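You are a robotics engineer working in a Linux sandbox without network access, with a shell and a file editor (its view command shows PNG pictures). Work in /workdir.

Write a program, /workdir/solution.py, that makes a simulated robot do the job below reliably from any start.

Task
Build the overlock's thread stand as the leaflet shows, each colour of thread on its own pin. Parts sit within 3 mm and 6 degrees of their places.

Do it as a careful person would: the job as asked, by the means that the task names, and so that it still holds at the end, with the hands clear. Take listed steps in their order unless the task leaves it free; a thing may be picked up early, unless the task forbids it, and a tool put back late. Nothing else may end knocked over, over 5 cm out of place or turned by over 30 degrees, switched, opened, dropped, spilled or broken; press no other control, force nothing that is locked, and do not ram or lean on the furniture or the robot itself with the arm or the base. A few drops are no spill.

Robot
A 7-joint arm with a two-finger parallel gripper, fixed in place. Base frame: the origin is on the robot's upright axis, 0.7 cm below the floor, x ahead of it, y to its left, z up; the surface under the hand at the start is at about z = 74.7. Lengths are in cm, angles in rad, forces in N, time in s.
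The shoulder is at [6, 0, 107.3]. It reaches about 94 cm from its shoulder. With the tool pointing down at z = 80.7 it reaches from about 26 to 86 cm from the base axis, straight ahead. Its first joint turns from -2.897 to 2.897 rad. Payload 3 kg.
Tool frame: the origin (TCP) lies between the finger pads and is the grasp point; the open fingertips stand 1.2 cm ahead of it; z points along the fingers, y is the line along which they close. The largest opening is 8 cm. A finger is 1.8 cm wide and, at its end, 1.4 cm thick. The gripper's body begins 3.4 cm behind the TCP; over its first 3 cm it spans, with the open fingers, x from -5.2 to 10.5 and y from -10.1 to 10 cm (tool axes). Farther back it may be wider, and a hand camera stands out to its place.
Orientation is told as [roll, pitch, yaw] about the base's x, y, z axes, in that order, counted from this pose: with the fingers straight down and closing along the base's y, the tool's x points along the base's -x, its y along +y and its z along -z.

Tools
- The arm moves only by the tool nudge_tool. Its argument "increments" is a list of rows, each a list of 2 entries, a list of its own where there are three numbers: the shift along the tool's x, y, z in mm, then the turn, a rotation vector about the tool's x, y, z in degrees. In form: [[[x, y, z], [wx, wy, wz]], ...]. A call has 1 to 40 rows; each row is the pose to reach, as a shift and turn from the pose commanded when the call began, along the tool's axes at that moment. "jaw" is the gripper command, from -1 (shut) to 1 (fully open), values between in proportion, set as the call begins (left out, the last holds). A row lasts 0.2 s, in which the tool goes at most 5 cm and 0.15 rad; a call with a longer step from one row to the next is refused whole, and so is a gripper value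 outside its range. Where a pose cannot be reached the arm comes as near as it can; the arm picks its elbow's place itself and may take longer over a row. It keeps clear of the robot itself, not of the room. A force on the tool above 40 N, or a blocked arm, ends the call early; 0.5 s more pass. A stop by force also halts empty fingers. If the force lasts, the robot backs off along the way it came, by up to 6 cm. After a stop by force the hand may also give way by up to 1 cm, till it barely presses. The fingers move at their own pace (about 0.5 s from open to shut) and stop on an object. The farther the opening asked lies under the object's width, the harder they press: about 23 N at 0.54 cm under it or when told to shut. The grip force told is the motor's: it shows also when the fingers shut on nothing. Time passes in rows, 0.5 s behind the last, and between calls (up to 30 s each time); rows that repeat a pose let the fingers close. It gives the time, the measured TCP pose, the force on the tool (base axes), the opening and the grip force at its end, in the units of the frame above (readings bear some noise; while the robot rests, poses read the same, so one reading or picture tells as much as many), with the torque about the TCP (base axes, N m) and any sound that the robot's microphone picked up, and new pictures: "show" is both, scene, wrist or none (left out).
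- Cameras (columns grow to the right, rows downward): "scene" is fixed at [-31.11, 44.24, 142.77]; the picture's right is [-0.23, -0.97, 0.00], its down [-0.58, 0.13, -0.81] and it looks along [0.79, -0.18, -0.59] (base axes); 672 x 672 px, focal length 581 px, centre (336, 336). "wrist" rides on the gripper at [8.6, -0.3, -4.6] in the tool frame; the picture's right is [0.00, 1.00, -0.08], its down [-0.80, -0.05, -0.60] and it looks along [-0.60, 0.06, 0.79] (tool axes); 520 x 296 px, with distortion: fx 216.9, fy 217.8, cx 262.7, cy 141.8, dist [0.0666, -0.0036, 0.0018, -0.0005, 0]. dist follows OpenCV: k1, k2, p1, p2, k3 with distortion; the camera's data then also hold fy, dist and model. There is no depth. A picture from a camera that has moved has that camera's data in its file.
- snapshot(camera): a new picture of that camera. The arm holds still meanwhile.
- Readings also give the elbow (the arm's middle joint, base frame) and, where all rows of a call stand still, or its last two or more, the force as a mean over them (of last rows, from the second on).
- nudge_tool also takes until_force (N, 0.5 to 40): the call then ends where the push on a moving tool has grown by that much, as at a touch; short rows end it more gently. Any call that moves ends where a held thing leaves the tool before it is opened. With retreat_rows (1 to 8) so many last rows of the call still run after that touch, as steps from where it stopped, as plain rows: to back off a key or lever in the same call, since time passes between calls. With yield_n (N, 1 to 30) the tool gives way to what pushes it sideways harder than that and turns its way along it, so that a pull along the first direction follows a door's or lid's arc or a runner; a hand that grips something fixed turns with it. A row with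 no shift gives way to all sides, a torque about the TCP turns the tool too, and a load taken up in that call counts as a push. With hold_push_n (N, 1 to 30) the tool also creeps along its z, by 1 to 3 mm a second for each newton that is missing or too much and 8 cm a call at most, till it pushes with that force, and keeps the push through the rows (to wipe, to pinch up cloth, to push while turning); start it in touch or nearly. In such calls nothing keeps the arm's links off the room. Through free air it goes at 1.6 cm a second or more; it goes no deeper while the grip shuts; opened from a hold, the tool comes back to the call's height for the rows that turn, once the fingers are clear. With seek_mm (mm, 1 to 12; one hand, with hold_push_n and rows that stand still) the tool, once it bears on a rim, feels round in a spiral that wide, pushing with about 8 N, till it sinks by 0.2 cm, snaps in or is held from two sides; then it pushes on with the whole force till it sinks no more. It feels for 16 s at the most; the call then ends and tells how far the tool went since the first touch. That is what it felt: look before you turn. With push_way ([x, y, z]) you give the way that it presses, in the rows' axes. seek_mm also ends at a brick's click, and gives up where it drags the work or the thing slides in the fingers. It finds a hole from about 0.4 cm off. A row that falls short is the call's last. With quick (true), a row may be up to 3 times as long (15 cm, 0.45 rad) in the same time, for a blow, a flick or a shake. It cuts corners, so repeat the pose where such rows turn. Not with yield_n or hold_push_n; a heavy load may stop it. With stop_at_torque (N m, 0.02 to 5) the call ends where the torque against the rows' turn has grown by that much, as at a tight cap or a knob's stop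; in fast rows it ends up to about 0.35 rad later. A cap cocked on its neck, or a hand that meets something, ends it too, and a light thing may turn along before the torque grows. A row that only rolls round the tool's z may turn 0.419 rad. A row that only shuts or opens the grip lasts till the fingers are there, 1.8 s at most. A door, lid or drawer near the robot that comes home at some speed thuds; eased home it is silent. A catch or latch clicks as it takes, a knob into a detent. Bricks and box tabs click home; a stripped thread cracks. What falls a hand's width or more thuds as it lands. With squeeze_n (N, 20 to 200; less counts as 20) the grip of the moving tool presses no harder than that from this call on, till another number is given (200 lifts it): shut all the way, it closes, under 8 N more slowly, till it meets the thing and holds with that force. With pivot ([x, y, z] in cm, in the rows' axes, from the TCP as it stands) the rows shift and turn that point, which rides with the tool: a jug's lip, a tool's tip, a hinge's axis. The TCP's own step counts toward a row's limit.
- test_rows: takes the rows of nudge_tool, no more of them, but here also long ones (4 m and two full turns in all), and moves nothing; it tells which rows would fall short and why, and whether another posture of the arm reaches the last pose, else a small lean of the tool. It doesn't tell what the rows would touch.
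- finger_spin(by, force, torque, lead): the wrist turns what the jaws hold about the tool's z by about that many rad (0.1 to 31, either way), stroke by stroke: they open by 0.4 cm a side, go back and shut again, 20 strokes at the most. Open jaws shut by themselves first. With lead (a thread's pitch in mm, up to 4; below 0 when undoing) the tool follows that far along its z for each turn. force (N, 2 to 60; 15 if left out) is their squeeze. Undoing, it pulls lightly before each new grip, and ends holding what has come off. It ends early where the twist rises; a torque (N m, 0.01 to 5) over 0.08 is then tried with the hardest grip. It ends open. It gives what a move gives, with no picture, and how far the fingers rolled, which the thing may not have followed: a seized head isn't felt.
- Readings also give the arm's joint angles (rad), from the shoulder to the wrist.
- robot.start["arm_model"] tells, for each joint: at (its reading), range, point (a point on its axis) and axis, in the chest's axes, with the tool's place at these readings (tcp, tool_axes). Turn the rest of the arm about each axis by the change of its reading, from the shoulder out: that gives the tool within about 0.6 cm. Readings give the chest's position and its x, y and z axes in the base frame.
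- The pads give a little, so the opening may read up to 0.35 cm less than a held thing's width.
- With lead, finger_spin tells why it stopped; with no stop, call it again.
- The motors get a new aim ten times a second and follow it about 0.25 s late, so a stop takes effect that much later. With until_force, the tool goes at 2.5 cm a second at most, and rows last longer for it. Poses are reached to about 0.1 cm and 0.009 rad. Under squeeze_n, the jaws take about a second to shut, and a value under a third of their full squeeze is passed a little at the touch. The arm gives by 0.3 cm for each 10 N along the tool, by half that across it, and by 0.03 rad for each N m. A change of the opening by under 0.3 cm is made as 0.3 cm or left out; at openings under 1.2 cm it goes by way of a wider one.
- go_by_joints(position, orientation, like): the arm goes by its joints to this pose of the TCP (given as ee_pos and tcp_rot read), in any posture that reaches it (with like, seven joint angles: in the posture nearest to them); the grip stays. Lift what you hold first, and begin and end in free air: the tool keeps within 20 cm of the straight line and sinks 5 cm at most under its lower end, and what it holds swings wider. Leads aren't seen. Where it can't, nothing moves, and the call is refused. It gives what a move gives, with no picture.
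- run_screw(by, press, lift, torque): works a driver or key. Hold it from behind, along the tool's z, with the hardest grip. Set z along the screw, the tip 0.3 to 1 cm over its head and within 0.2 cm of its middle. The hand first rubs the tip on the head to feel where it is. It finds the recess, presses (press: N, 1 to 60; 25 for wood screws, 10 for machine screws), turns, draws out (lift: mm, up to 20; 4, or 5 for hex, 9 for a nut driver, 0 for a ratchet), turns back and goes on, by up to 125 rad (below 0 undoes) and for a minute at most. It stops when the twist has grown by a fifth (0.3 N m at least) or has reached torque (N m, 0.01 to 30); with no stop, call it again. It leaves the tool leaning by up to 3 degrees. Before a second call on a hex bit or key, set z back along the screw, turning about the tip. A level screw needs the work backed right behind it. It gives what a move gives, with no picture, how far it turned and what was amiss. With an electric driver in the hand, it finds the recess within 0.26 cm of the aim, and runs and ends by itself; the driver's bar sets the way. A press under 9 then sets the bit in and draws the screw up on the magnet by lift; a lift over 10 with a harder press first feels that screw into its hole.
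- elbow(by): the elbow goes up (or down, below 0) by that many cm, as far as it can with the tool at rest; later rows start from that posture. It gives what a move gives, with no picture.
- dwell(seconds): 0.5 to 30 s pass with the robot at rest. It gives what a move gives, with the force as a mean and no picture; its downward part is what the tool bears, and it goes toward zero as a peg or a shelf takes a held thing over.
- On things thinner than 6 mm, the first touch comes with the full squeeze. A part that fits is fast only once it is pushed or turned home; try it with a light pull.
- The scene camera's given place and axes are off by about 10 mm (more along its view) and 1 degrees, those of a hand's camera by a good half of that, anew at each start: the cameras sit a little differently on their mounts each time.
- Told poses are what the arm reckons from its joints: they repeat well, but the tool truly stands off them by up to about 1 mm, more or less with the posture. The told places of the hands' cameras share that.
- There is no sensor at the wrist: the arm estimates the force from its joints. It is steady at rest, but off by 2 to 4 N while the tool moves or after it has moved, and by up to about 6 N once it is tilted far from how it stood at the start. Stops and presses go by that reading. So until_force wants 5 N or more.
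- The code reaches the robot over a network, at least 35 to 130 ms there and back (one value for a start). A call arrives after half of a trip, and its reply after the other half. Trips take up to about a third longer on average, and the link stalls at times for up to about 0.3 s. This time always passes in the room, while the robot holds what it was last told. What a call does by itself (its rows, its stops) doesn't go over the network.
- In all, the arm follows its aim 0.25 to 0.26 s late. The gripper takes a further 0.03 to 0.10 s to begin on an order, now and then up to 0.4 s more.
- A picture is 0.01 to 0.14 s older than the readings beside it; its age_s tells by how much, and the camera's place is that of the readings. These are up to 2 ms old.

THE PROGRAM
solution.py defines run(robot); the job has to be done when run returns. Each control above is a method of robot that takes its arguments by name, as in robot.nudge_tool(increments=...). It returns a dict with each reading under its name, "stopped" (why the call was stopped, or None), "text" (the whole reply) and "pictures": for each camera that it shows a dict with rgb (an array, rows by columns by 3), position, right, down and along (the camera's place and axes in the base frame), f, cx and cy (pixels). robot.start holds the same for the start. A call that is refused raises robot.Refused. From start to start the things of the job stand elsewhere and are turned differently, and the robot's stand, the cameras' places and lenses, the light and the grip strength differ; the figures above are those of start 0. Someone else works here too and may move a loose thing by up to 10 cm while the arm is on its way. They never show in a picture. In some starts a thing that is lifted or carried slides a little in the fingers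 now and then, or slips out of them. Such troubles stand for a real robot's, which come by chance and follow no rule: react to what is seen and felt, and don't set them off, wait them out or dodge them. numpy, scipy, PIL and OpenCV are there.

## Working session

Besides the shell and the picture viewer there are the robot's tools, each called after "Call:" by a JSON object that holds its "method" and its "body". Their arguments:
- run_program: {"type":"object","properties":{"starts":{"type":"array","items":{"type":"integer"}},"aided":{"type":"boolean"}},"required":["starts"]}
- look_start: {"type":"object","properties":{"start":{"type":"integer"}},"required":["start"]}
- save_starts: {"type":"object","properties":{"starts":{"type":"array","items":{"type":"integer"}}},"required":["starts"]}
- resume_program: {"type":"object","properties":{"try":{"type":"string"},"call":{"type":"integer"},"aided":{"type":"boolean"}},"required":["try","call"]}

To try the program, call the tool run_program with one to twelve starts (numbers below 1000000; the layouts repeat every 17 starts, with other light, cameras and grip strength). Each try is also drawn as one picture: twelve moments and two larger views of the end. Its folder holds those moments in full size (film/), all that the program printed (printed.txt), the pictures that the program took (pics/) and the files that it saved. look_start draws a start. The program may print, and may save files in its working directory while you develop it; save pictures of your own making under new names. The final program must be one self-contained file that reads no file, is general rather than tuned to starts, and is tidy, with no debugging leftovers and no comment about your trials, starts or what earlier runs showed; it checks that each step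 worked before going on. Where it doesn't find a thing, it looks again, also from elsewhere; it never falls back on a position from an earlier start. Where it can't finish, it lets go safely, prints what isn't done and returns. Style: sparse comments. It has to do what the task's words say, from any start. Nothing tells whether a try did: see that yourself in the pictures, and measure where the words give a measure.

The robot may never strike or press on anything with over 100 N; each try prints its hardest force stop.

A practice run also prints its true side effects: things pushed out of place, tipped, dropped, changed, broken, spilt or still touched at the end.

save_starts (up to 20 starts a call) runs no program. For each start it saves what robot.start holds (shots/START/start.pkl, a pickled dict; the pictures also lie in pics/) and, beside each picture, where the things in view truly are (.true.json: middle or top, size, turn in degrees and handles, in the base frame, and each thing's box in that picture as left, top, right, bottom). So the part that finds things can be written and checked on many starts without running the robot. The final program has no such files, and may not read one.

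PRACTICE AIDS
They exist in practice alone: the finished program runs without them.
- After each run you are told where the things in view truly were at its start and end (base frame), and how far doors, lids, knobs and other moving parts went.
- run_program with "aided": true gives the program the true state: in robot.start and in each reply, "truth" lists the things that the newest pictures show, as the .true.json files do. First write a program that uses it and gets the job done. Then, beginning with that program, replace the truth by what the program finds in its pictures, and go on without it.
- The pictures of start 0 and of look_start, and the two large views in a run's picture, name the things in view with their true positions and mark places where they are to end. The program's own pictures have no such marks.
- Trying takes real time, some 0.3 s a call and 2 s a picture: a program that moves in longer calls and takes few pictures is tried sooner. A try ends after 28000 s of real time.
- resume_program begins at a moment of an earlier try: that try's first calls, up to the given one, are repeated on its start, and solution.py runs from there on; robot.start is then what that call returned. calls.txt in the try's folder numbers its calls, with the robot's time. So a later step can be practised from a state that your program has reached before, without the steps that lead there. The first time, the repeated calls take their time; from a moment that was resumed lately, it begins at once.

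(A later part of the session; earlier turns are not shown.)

View /workdir/pics/g0.png

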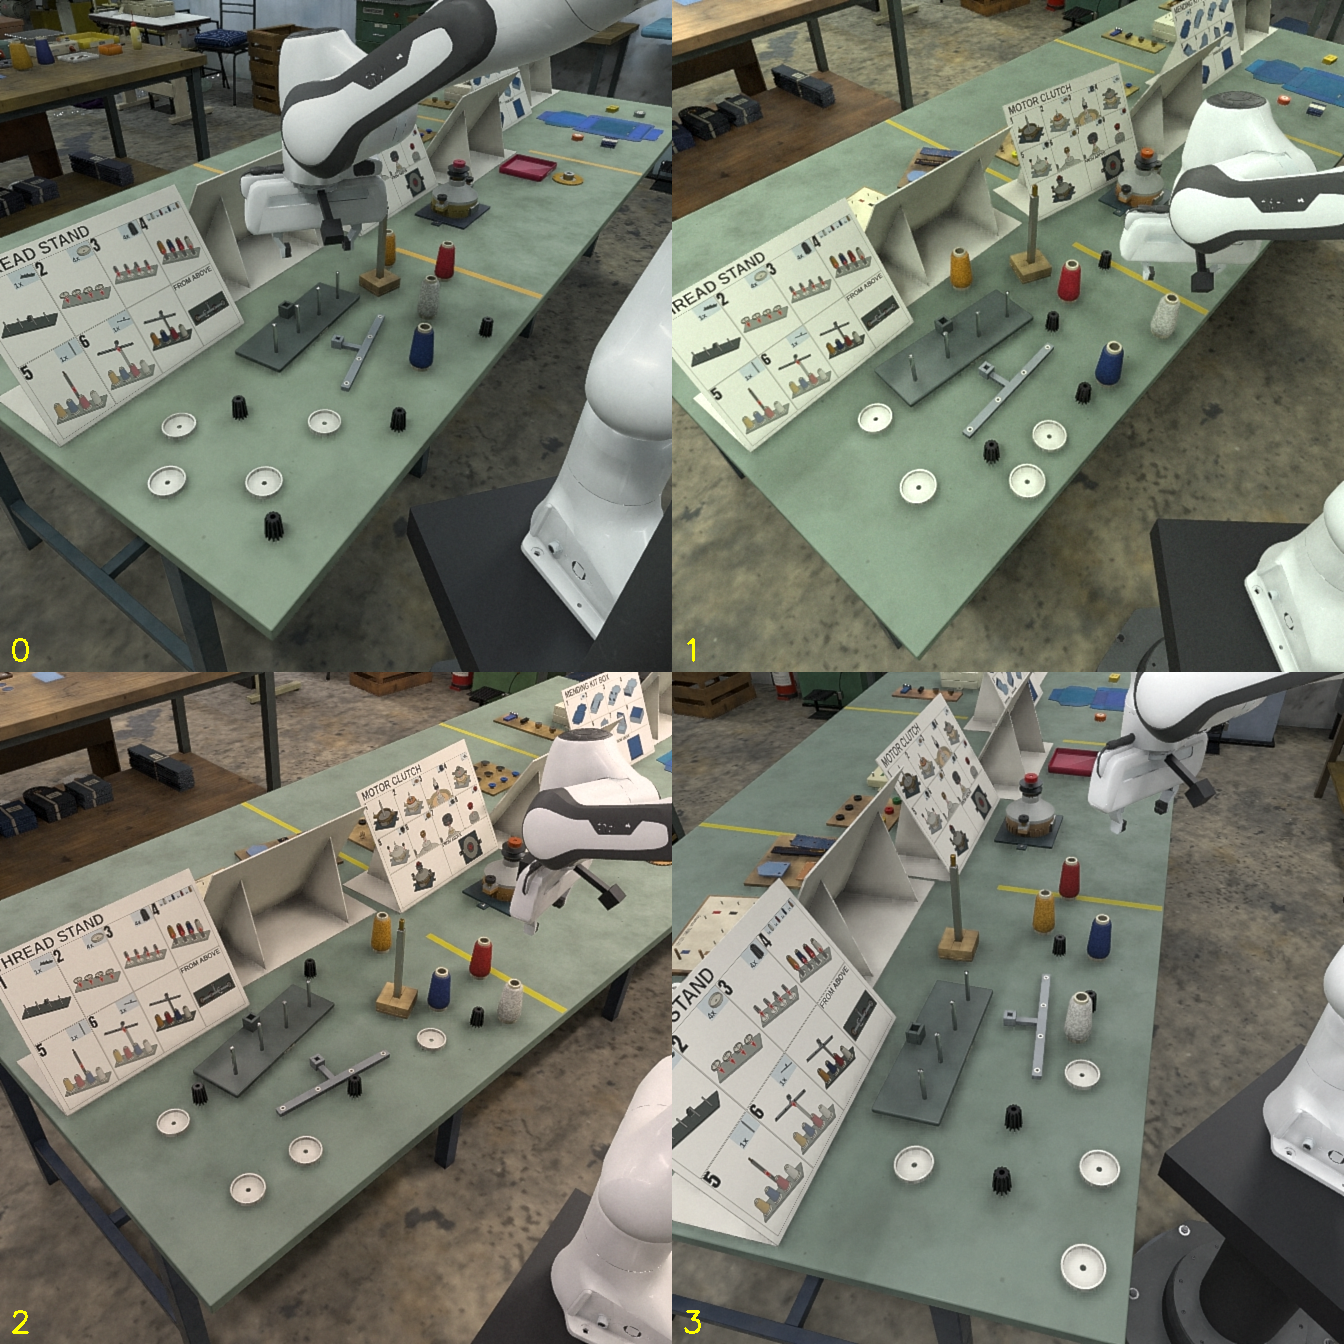

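View /workdir/pics/g1.png

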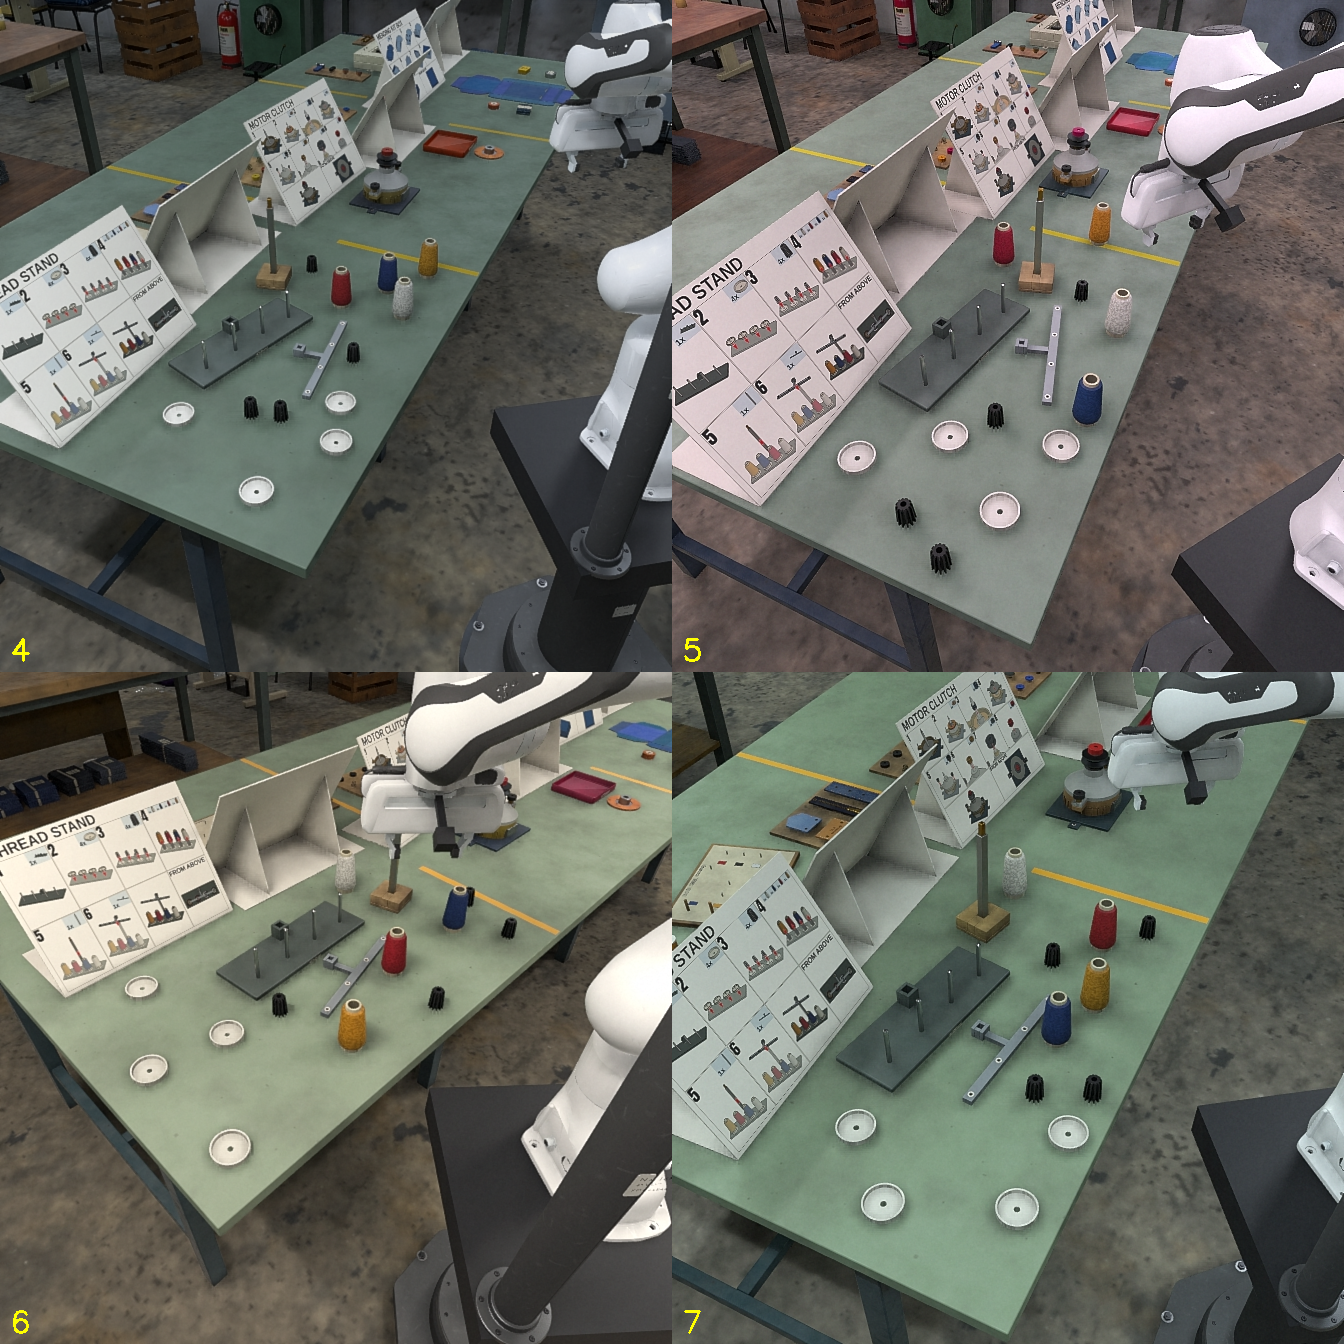

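View /workdir/pics/g2.png

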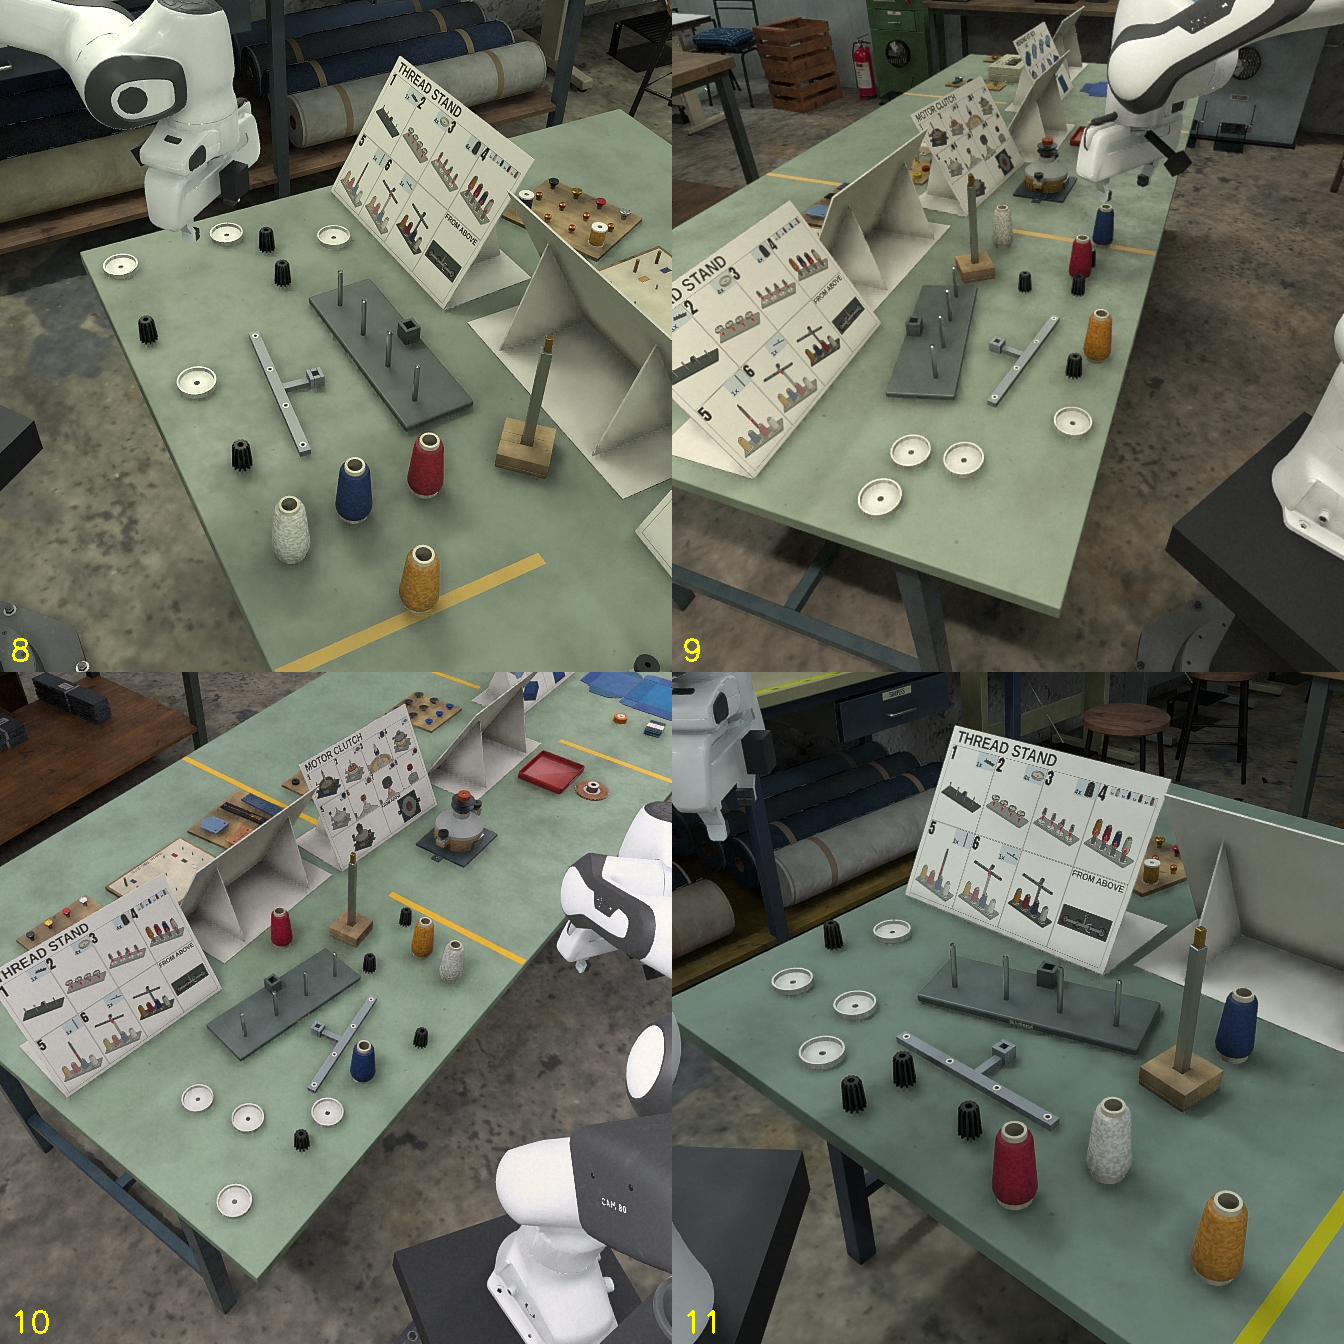

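View /workdir/pics/g3.png

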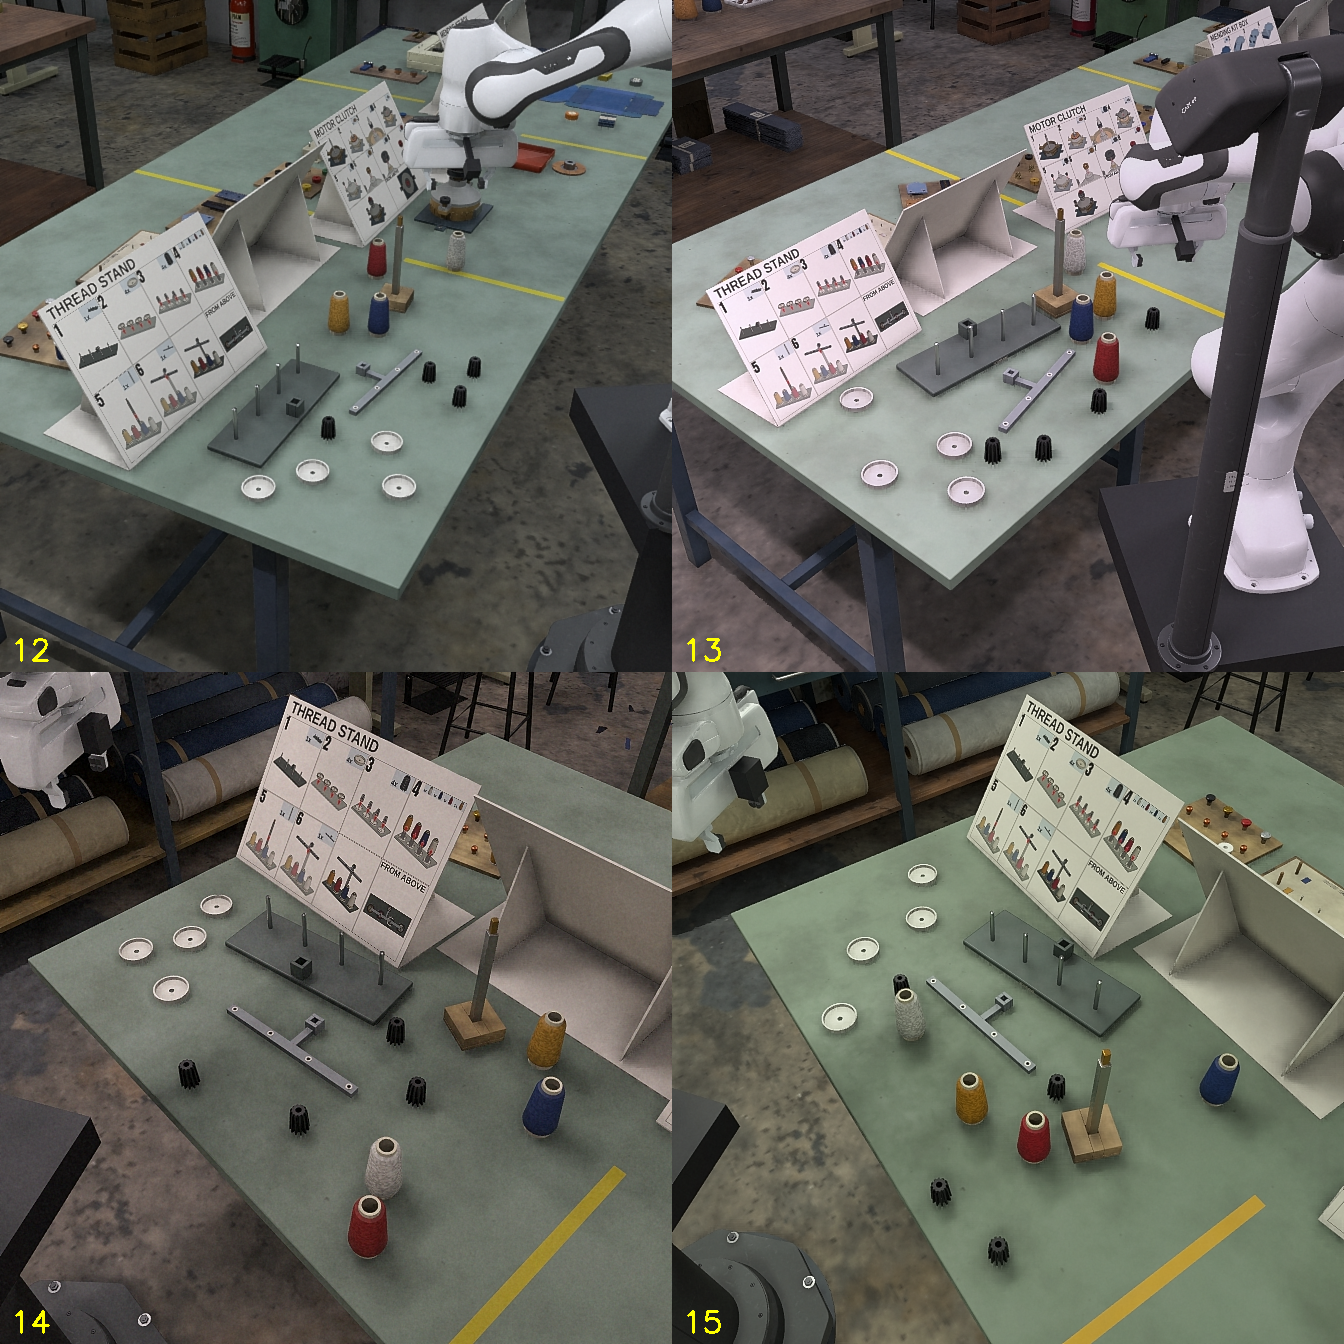

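View /workdir/pics/g4.png

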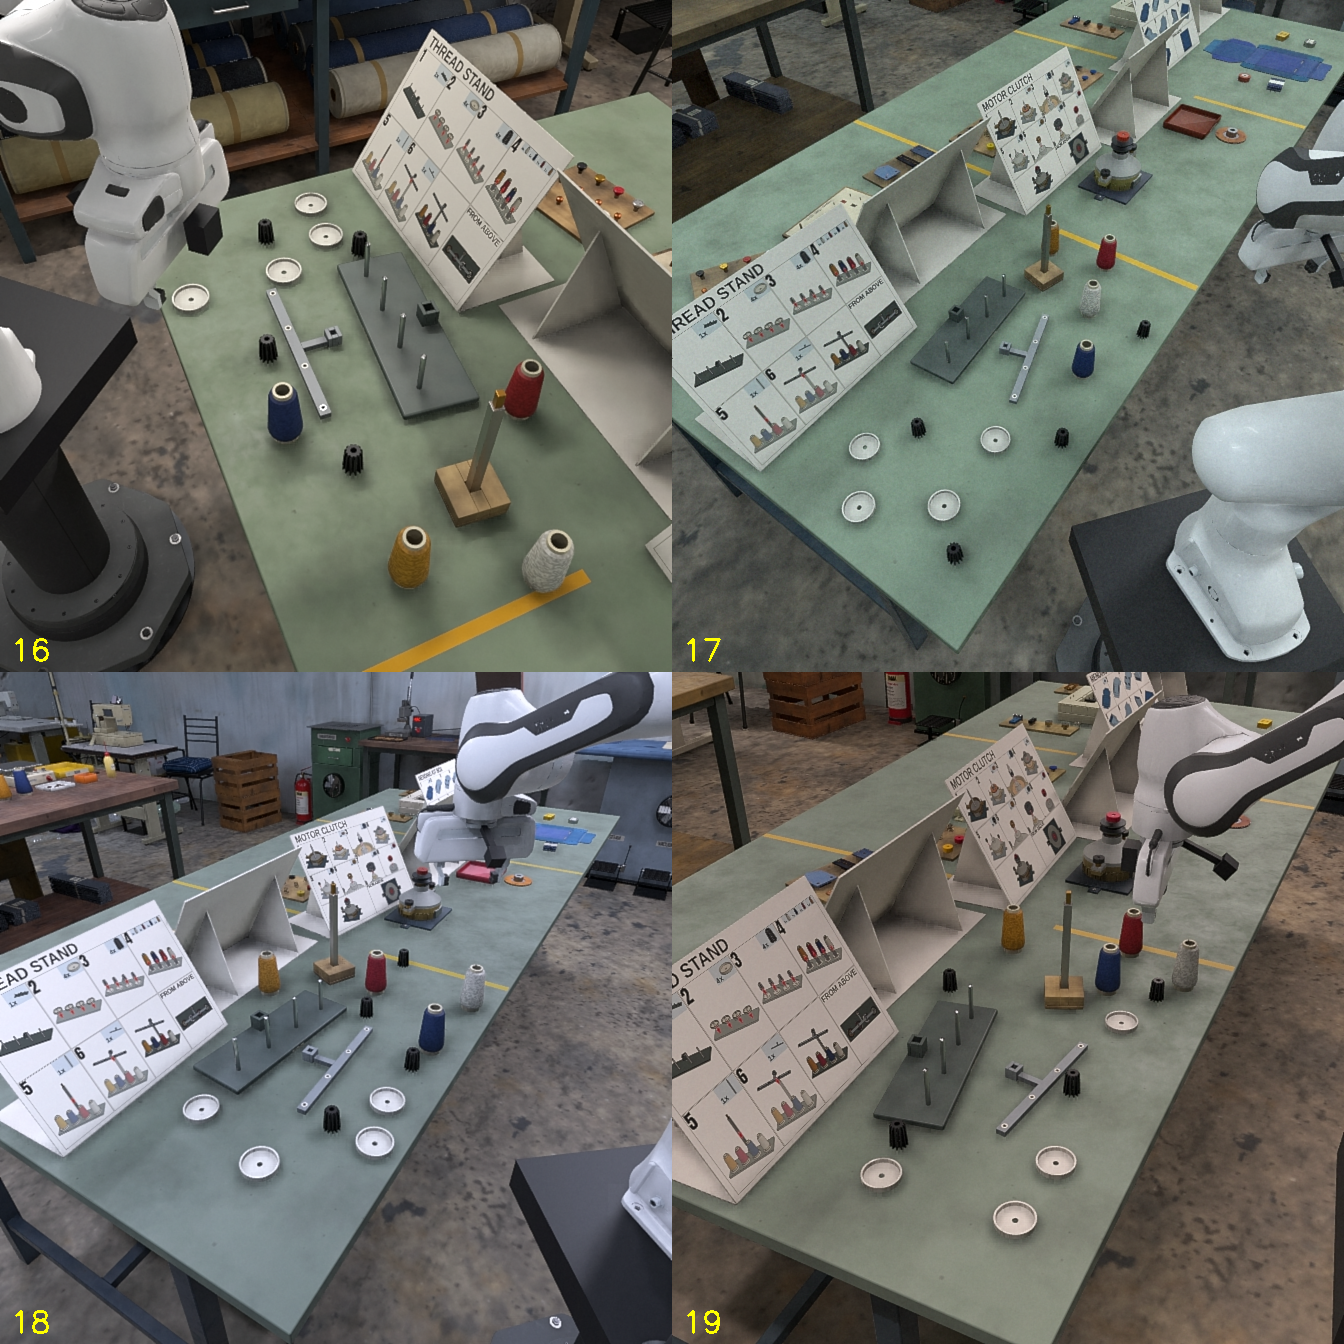

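```bash
cd /workdir; cat > tmp2.py <<'E'
import pickle,json,cv2,numpy as np
s=pickle.load(open(f'shots/11/start.pkl','rb'))
im=s['pictures']['scene']['rgb'][...,::-1].copy()
a=cv2.resize(im[40:320,220:520],None,fx=4,fy=4,interpolation=cv2.INTER_CUBIC)
cv2.imwrite('pics/leaf11.png',a)
a=cv2.resize(im[230:490,200:600],None,fx=3.4,fy=3.4,interpolation=cv2.INTER_CUBIC)
cv2.imwrite('pics/p11.png',a)
for i in range(20):
    s=pickle.load(open(f'shots/{i}/start.pkl','rb'))
    t=json.load(open(f'shots/{i}/pics/000_scene.true.json'))['things']
    w=s['pictures']['wrist']
    print(i,s['ee_pos'],np.round(w['position']-s['ee_pos'],2),w['along'],w['right'],w['f'],w['cx'],w['cy'],w['rgb'].shape,w['dist'], s['pictures']['scene'].get('dist'))
    print('   ',[ (x['name'][-5:],x['centre'],x['yaw'],x['size'][0]) for x in t if x['name'] in('leaflet','thread stand base','thread guide arm')], 'maxr',max(round(np.hypot(x['centre'][0]-6,x['centre'][1]),1) for x in t if x['name']!='leaflet'),'minr',min(round(np.hypot(x['centre'][0]-6,x['centre'][1]),1) for x in t if x['name']!='leaflet'))
E
python tmp2.py
```

```text
0 [43.54, 28.73, 102.98] [-8.67 -0.23  4.69] [ 0.6029  0.0631 -0.7954] [8.000e-04 9.968e-01 7.970e-02] 216.9 262.7 141.8 (296, 520, 3) [ 0.0666 -0.0036  0.0018 -0.0005  0.    ] None
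    [(' base', [63.0, 27.9, 78.6], -46.0, 29.6), ('e arm', [53.4, 20.3, 75.6], -33.0, 24.0), ('aflet', [60.1, 61.1, 87.8], -50.0, 41.6)] maxr 76.6 minr 31.2
1 [43.45, 20.84, 105.38] [-8.62  0.16  4.12] [ 0.57    0.0419 -0.8205] [0.0467 0.9954 0.0833] 190.4 255.1 150.2 (296, 520, 3) [ 0.0687 -0.0202  0.0004 -0.0005  0.    ] None
    [(' base', [52.6, 58.7, 79.4], -44.0, 34.2), ('e arm', [43.6, 49.7, 76.0], -36.0, 27.7)] maxr 88.4 minr 46.4
2 [37.67, -30.61, 109.11] [-9.48  0.55  4.77] [ 0.5921 -0.0293 -0.8054] [ 0.0352  0.9994 -0.0104] 229.1 272.0 141.3 (296, 520, 3) [ 0.0562 -0.0225  0.0012  0.0004  0.    ] None
    [(' base', [79.0, -7.0, 78.0], -86.0, 31.0), ('e arm', [64.0, -7.0, 74.9], -104.0, 25.1)] maxr 85.7 minr 49.7
3 [46.74, 1.48, 108.39] [-9.31  0.16  4.48] [ 0.5781 -0.0281 -0.8155] [-0.0169  0.9987 -0.0465] 225.2 266.4 146.3 (296, 520, 3) [ 0.0572 -0.0277  0.0016 -0.0008  0.    ] None
    [(' base', [54.4, 35.8, 77.4], -53.0, 31.0), ('e arm', [49.8, 20.4, 74.2], -44.0, 25.1)] maxr 70.3 minr 34.0
4 [42.2, -3.77, 109.4] [-8.52 -0.47  4.57] [ 0.5221 -0.0373 -0.8521] [0.0986 0.995  0.0169] 225.2 251.9 141.8 (296, 520, 3) [ 0.0854 -0.0308  0.0013  0.0019  0.    ] None
    [(' base', [45.9, 65.7, 77.5], -52.0, 31.1), ('e arm', [38.7, 52.3, 74.4], -27.0, 25.2)] maxr 84.1 minr 52.3
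5 [48.55, 1.15, 103.77] [-8.94  0.21  4.18] [ 0.6274  0.0435 -0.7775] [0.0116 0.9978 0.0652] 195.9 256.7 146.3 (296, 520, 3) [ 0.07   -0.0106 -0.0004  0.0008  0.    ] None
    [(' base', [70.3, 29.4, 78.0], -65.0, 33.1), ('e arm', [61.6, 17.0, 74.7], -38.0, 26.8)] maxr 84.8 minr 41.5
6 [38.67, 22.4, 104.1] [-9.27 -0.42  4.49] [ 0.504  -0.0397 -0.8628] [0.0877 0.9961 0.0054] 211.5 255.8 151.4 (296, 520, 3) [ 0.0964 -0.0437  0.0001  0.      0.    ] None
    [(' base', [51.8, 43.5, 78.9], -43.0, 32.0), ('e arm', [44.9, 34.0, 75.7], -31.0, 25.9)] maxr 79.7 minr 33.5
7 [50.28, 20.67, 108.24] [-8.95 -0.16  4.74] [ 0.5934 -0.0494 -0.8034] [-0.0036  0.998  -0.064 ] 225.4 259.5 140.7 (296, 520, 3) [ 0.0537  0.0048 -0.      0.0008  0.    ] None
    [(' base', [41.6, 61.3, 79.3], -44.0, 33.2), ('e arm', [34.2, 50.8, 76.0], -41.0, 26.9)] maxr 78.4 minr 40.3
8 [38.0, 41.14, 106.37] [-8.84  0.63  4.58] [ 0.5873  0.0177 -0.8092] [0.0638 0.9956 0.068 ] 228.7 268.4 147.4 (296, 520, 3) [ 0.1    -0.037   0.0008 -0.0017  0.    ] None
    [(' base', [55.9, 59.4, 78.4], -35.0, 32.9), ('e arm', [47.2, 46.0, 75.1], -42.0, 26.7)] maxr 91.2 minr 46.5
9 [52.11, -2.45, 105.06] [-8.91 -0.43  4.5 ] [ 0.6322 -0.0213 -0.7746] [-0.0386  0.9976 -0.0589] 211.6 271.8 149.2 (296, 520, 3) [ 0.0411 -0.0176  0.0004  0.0008  0.    ] None
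    [(' base', [71.6, 24.7, 78.7], -43.0, 33.9), ('e arm', [58.9, 16.2, 75.3], -66.0, 27.5)] maxr 87.0 minr 38.0
10 [39.43, -22.74, 107.56] [-8.61  0.67  4.55] [ 0.517  -0.0137 -0.8559] [0.0649 0.9976 0.0232] 224.6 260.1 153.3 (296, 520, 3) [ 0.04   -0.0085  0.0007  0.0006  0.    ] None
    [(' base', [74.4, 23.8, 78.0], -66.0, 33.4), ('e arm', [62.7, 17.6, 74.6], -47.0, 27.1)] maxr 88.6 minr 46.1
11 [8.82, 40.25, 106.92] [-8.98  0.67  4.56] [ 0.5742  0.0344 -0.818 ] [0.0608 0.9945 0.0845] 193.4 265.8 148.7 (296, 520, 3) [ 0.1    -0.0389 -0.0001 -0.001   0.    ] None
    [(' base', [42.1, 52.3, 77.4], -21.0, 32.5), ('e arm', [36.3, 38.2, 74.1], -38.0, 26.4)] maxr 74.9 minr 33.6
12 [36.72, 42.28, 106.58] [-8.91 -0.27  4.47] [ 0.528  -0.0565 -0.8474] [-0.0506  0.9939 -0.0978] 204.7 257.1 151.4 (296, 520, 3) [ 0.1    -0.0142 -0.0001 -0.0022  0.    ] None
    [(' base', [13.9, 76.4, 77.3], 148.0, 29.2), ('e arm', [23.2, 57.8, 74.4], -40.0, 23.7)] maxr 81.2 minr 42.4
13 [40.78, 5.5, 103.55] [-9.03  0.1   4.49] [ 0.5844  0.0119 -0.8115] [-0.0479  0.9986 -0.0199] 213.4 257.8 149.8 (296, 520, 3) [ 0.0688 -0.0121  0.0009 -0.0013  0.    ] None
    [(' base', [59.5, 35.4, 78.1], -58.0, 34.1), ('e arm', [46.5, 28.8, 74.6], -40.0, 27.6)] maxr 80.6 minr 35.2
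14 [10.1, 47.16, 110.62] [-8.85 -0.33  4.43] [ 0.5848 -0.0373 -0.8103] [ 0.0258  0.9992 -0.0274] 200.4 266.7 145.8 (296, 520, 3) [ 0.0604 -0.0043 -0.     -0.0002  0.    ] None
    [(' base', [37.1, 58.9, 78.7], 160.0, 31.1), ('e arm', [40.0, 43.2, 75.5], -24.0, 25.2)] maxr 84.6 minr 37.4
15 [14.89, 44.85, 105.55] [-9.27 -0.55  4.8 ] [ 0.5398 -0.0476 -0.8405] [ 0.0033  0.9985 -0.0543] 199.7 262.9 151.8 (296, 520, 3) [ 0.0721 -0.0308  0.0005 -0.      0.    ] None
    [(' base', [52.6, 59.8, 77.5], -25.0, 29.4), ('e arm', [46.6, 48.6, 74.5], -29.0, 23.8)] maxr 87.2 minr 44.3
16 [40.58, 5.41, 108.08] [-8.86  0.04  4.44] [ 0.5711  0.0238 -0.8206] [0.0628 0.9954 0.0726] 203.9 257.0 151.6 (296, 520, 3) [ 0.0635 -0.0294 -0.0006  0.001   0.    ] None
    [(' base', [58.5, 36.0, 77.6], -52.0, 33.9), ('e arm', [46.6, 27.9, 74.2], -48.0, 27.5)] maxr 81.4 minr 34.0
17 [37.34, -21.19, 102.08] [-9.2  -0.35  4.42] [ 0.5829  0.0213 -0.8123] [-0.0495  0.9988 -0.0093] 227.2 261.2 148.8 (296, 520, 3) [ 0.0842 -0.0424 -0.0003 -0.003   0.    ] None
    [(' base', [63.0, 27.9, 78.6], -46.0, 29.6), ('e arm', [53.4, 20.3, 75.6], -33.0, 24.0)] maxr 76.6 minr 31.2
18 [50.45, 22.21, 108.81] [-8.42 -0.48  4.28] [ 0.5125  0.0133 -0.8586] [0.0585 0.997  0.0504] 203.5 258.3 145.7 (296, 520, 3) [ 0.0886 -0.0083 -0.0001 -0.0014  0.    ] None
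    [(' base', [52.6, 58.7, 79.4], -44.0, 34.2), ('e arm', [43.6, 49.7, 76.0], -36.0, 27.7)] maxr 88.4 minr 46.4
19 [49.15, -20.11, 102.32] [-9.1  -0.5   4.32] [ 0.5343 -0.0451 -0.8441] [-0.0334  0.9967 -0.0744] 225.2 262.6 147.4 (296, 520, 3) [0.0585 0.0015 0.0015 0.0003 0.    ] None
    [(' base', [79.0, -6.9, 78.0], -86.0, 31.0), ('e arm', [64.0, -7.0, 74.9], -104.0, 25.1)] maxr 85.7 minr 49.7
```

View /workdir/pics/leaf11.png

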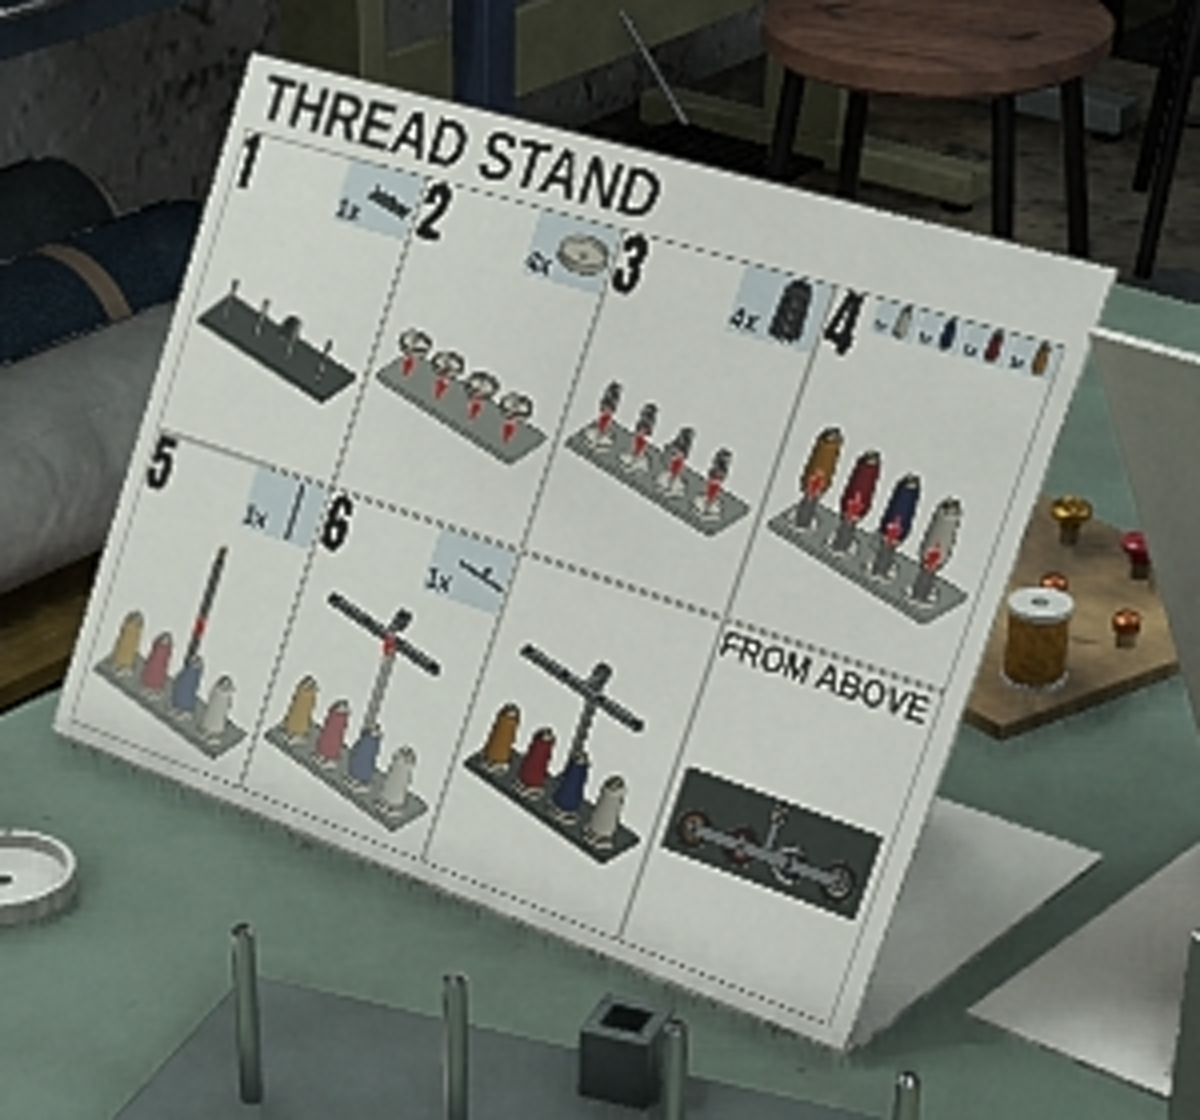

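View /workdir/pics/p11.png

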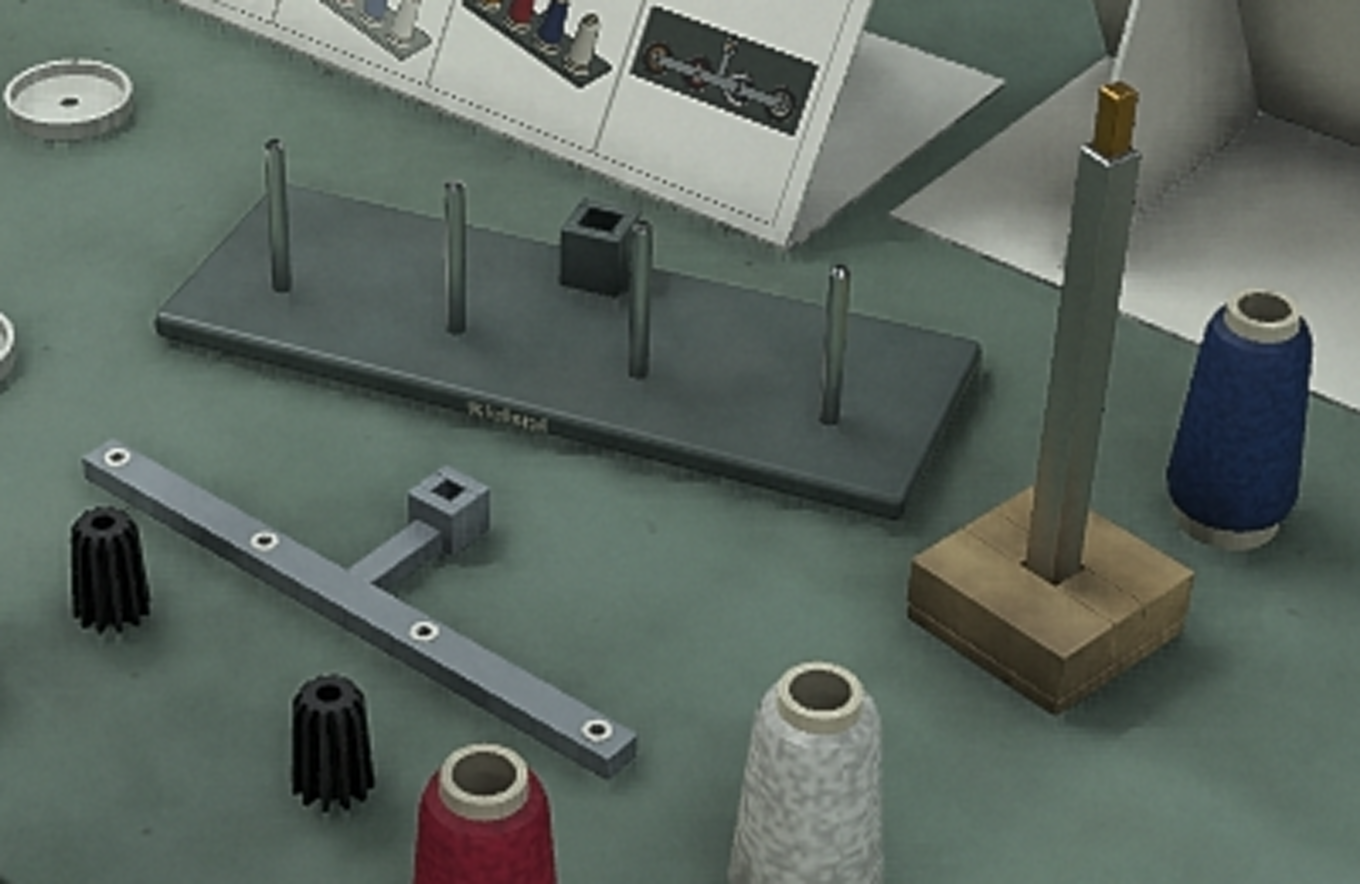

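Call:
{"method": "look_start", "body": {"start": 14}}

```text
time: 0.0
ee_pos: [10.1, 47.16, 110.62]
tcp_rot: [0.0, 0.0, 0.0]
wrist_force: [0.0, 0.0, 0.0]
moment: [0.0, 0.0, 0.0]
gripper_width: 8.0
gripper_force: 0.1
joint angles: [1.225, -0.257, 0.241, 2.253, 0.066, 1.138, 1.431]
elbow: [4.12, 0.43, 139.9]
chest position: [0.01, 0.01, 107.31]
chest axes: [[1.0, -0.0004, 0.0], [0.0004, 1.0, 0.0], [0.0, 0.0, 1.0]]
pictures: runs/002_start14/pics/000_scene.png, runs/002_start14/pics/000_wrist.png
```

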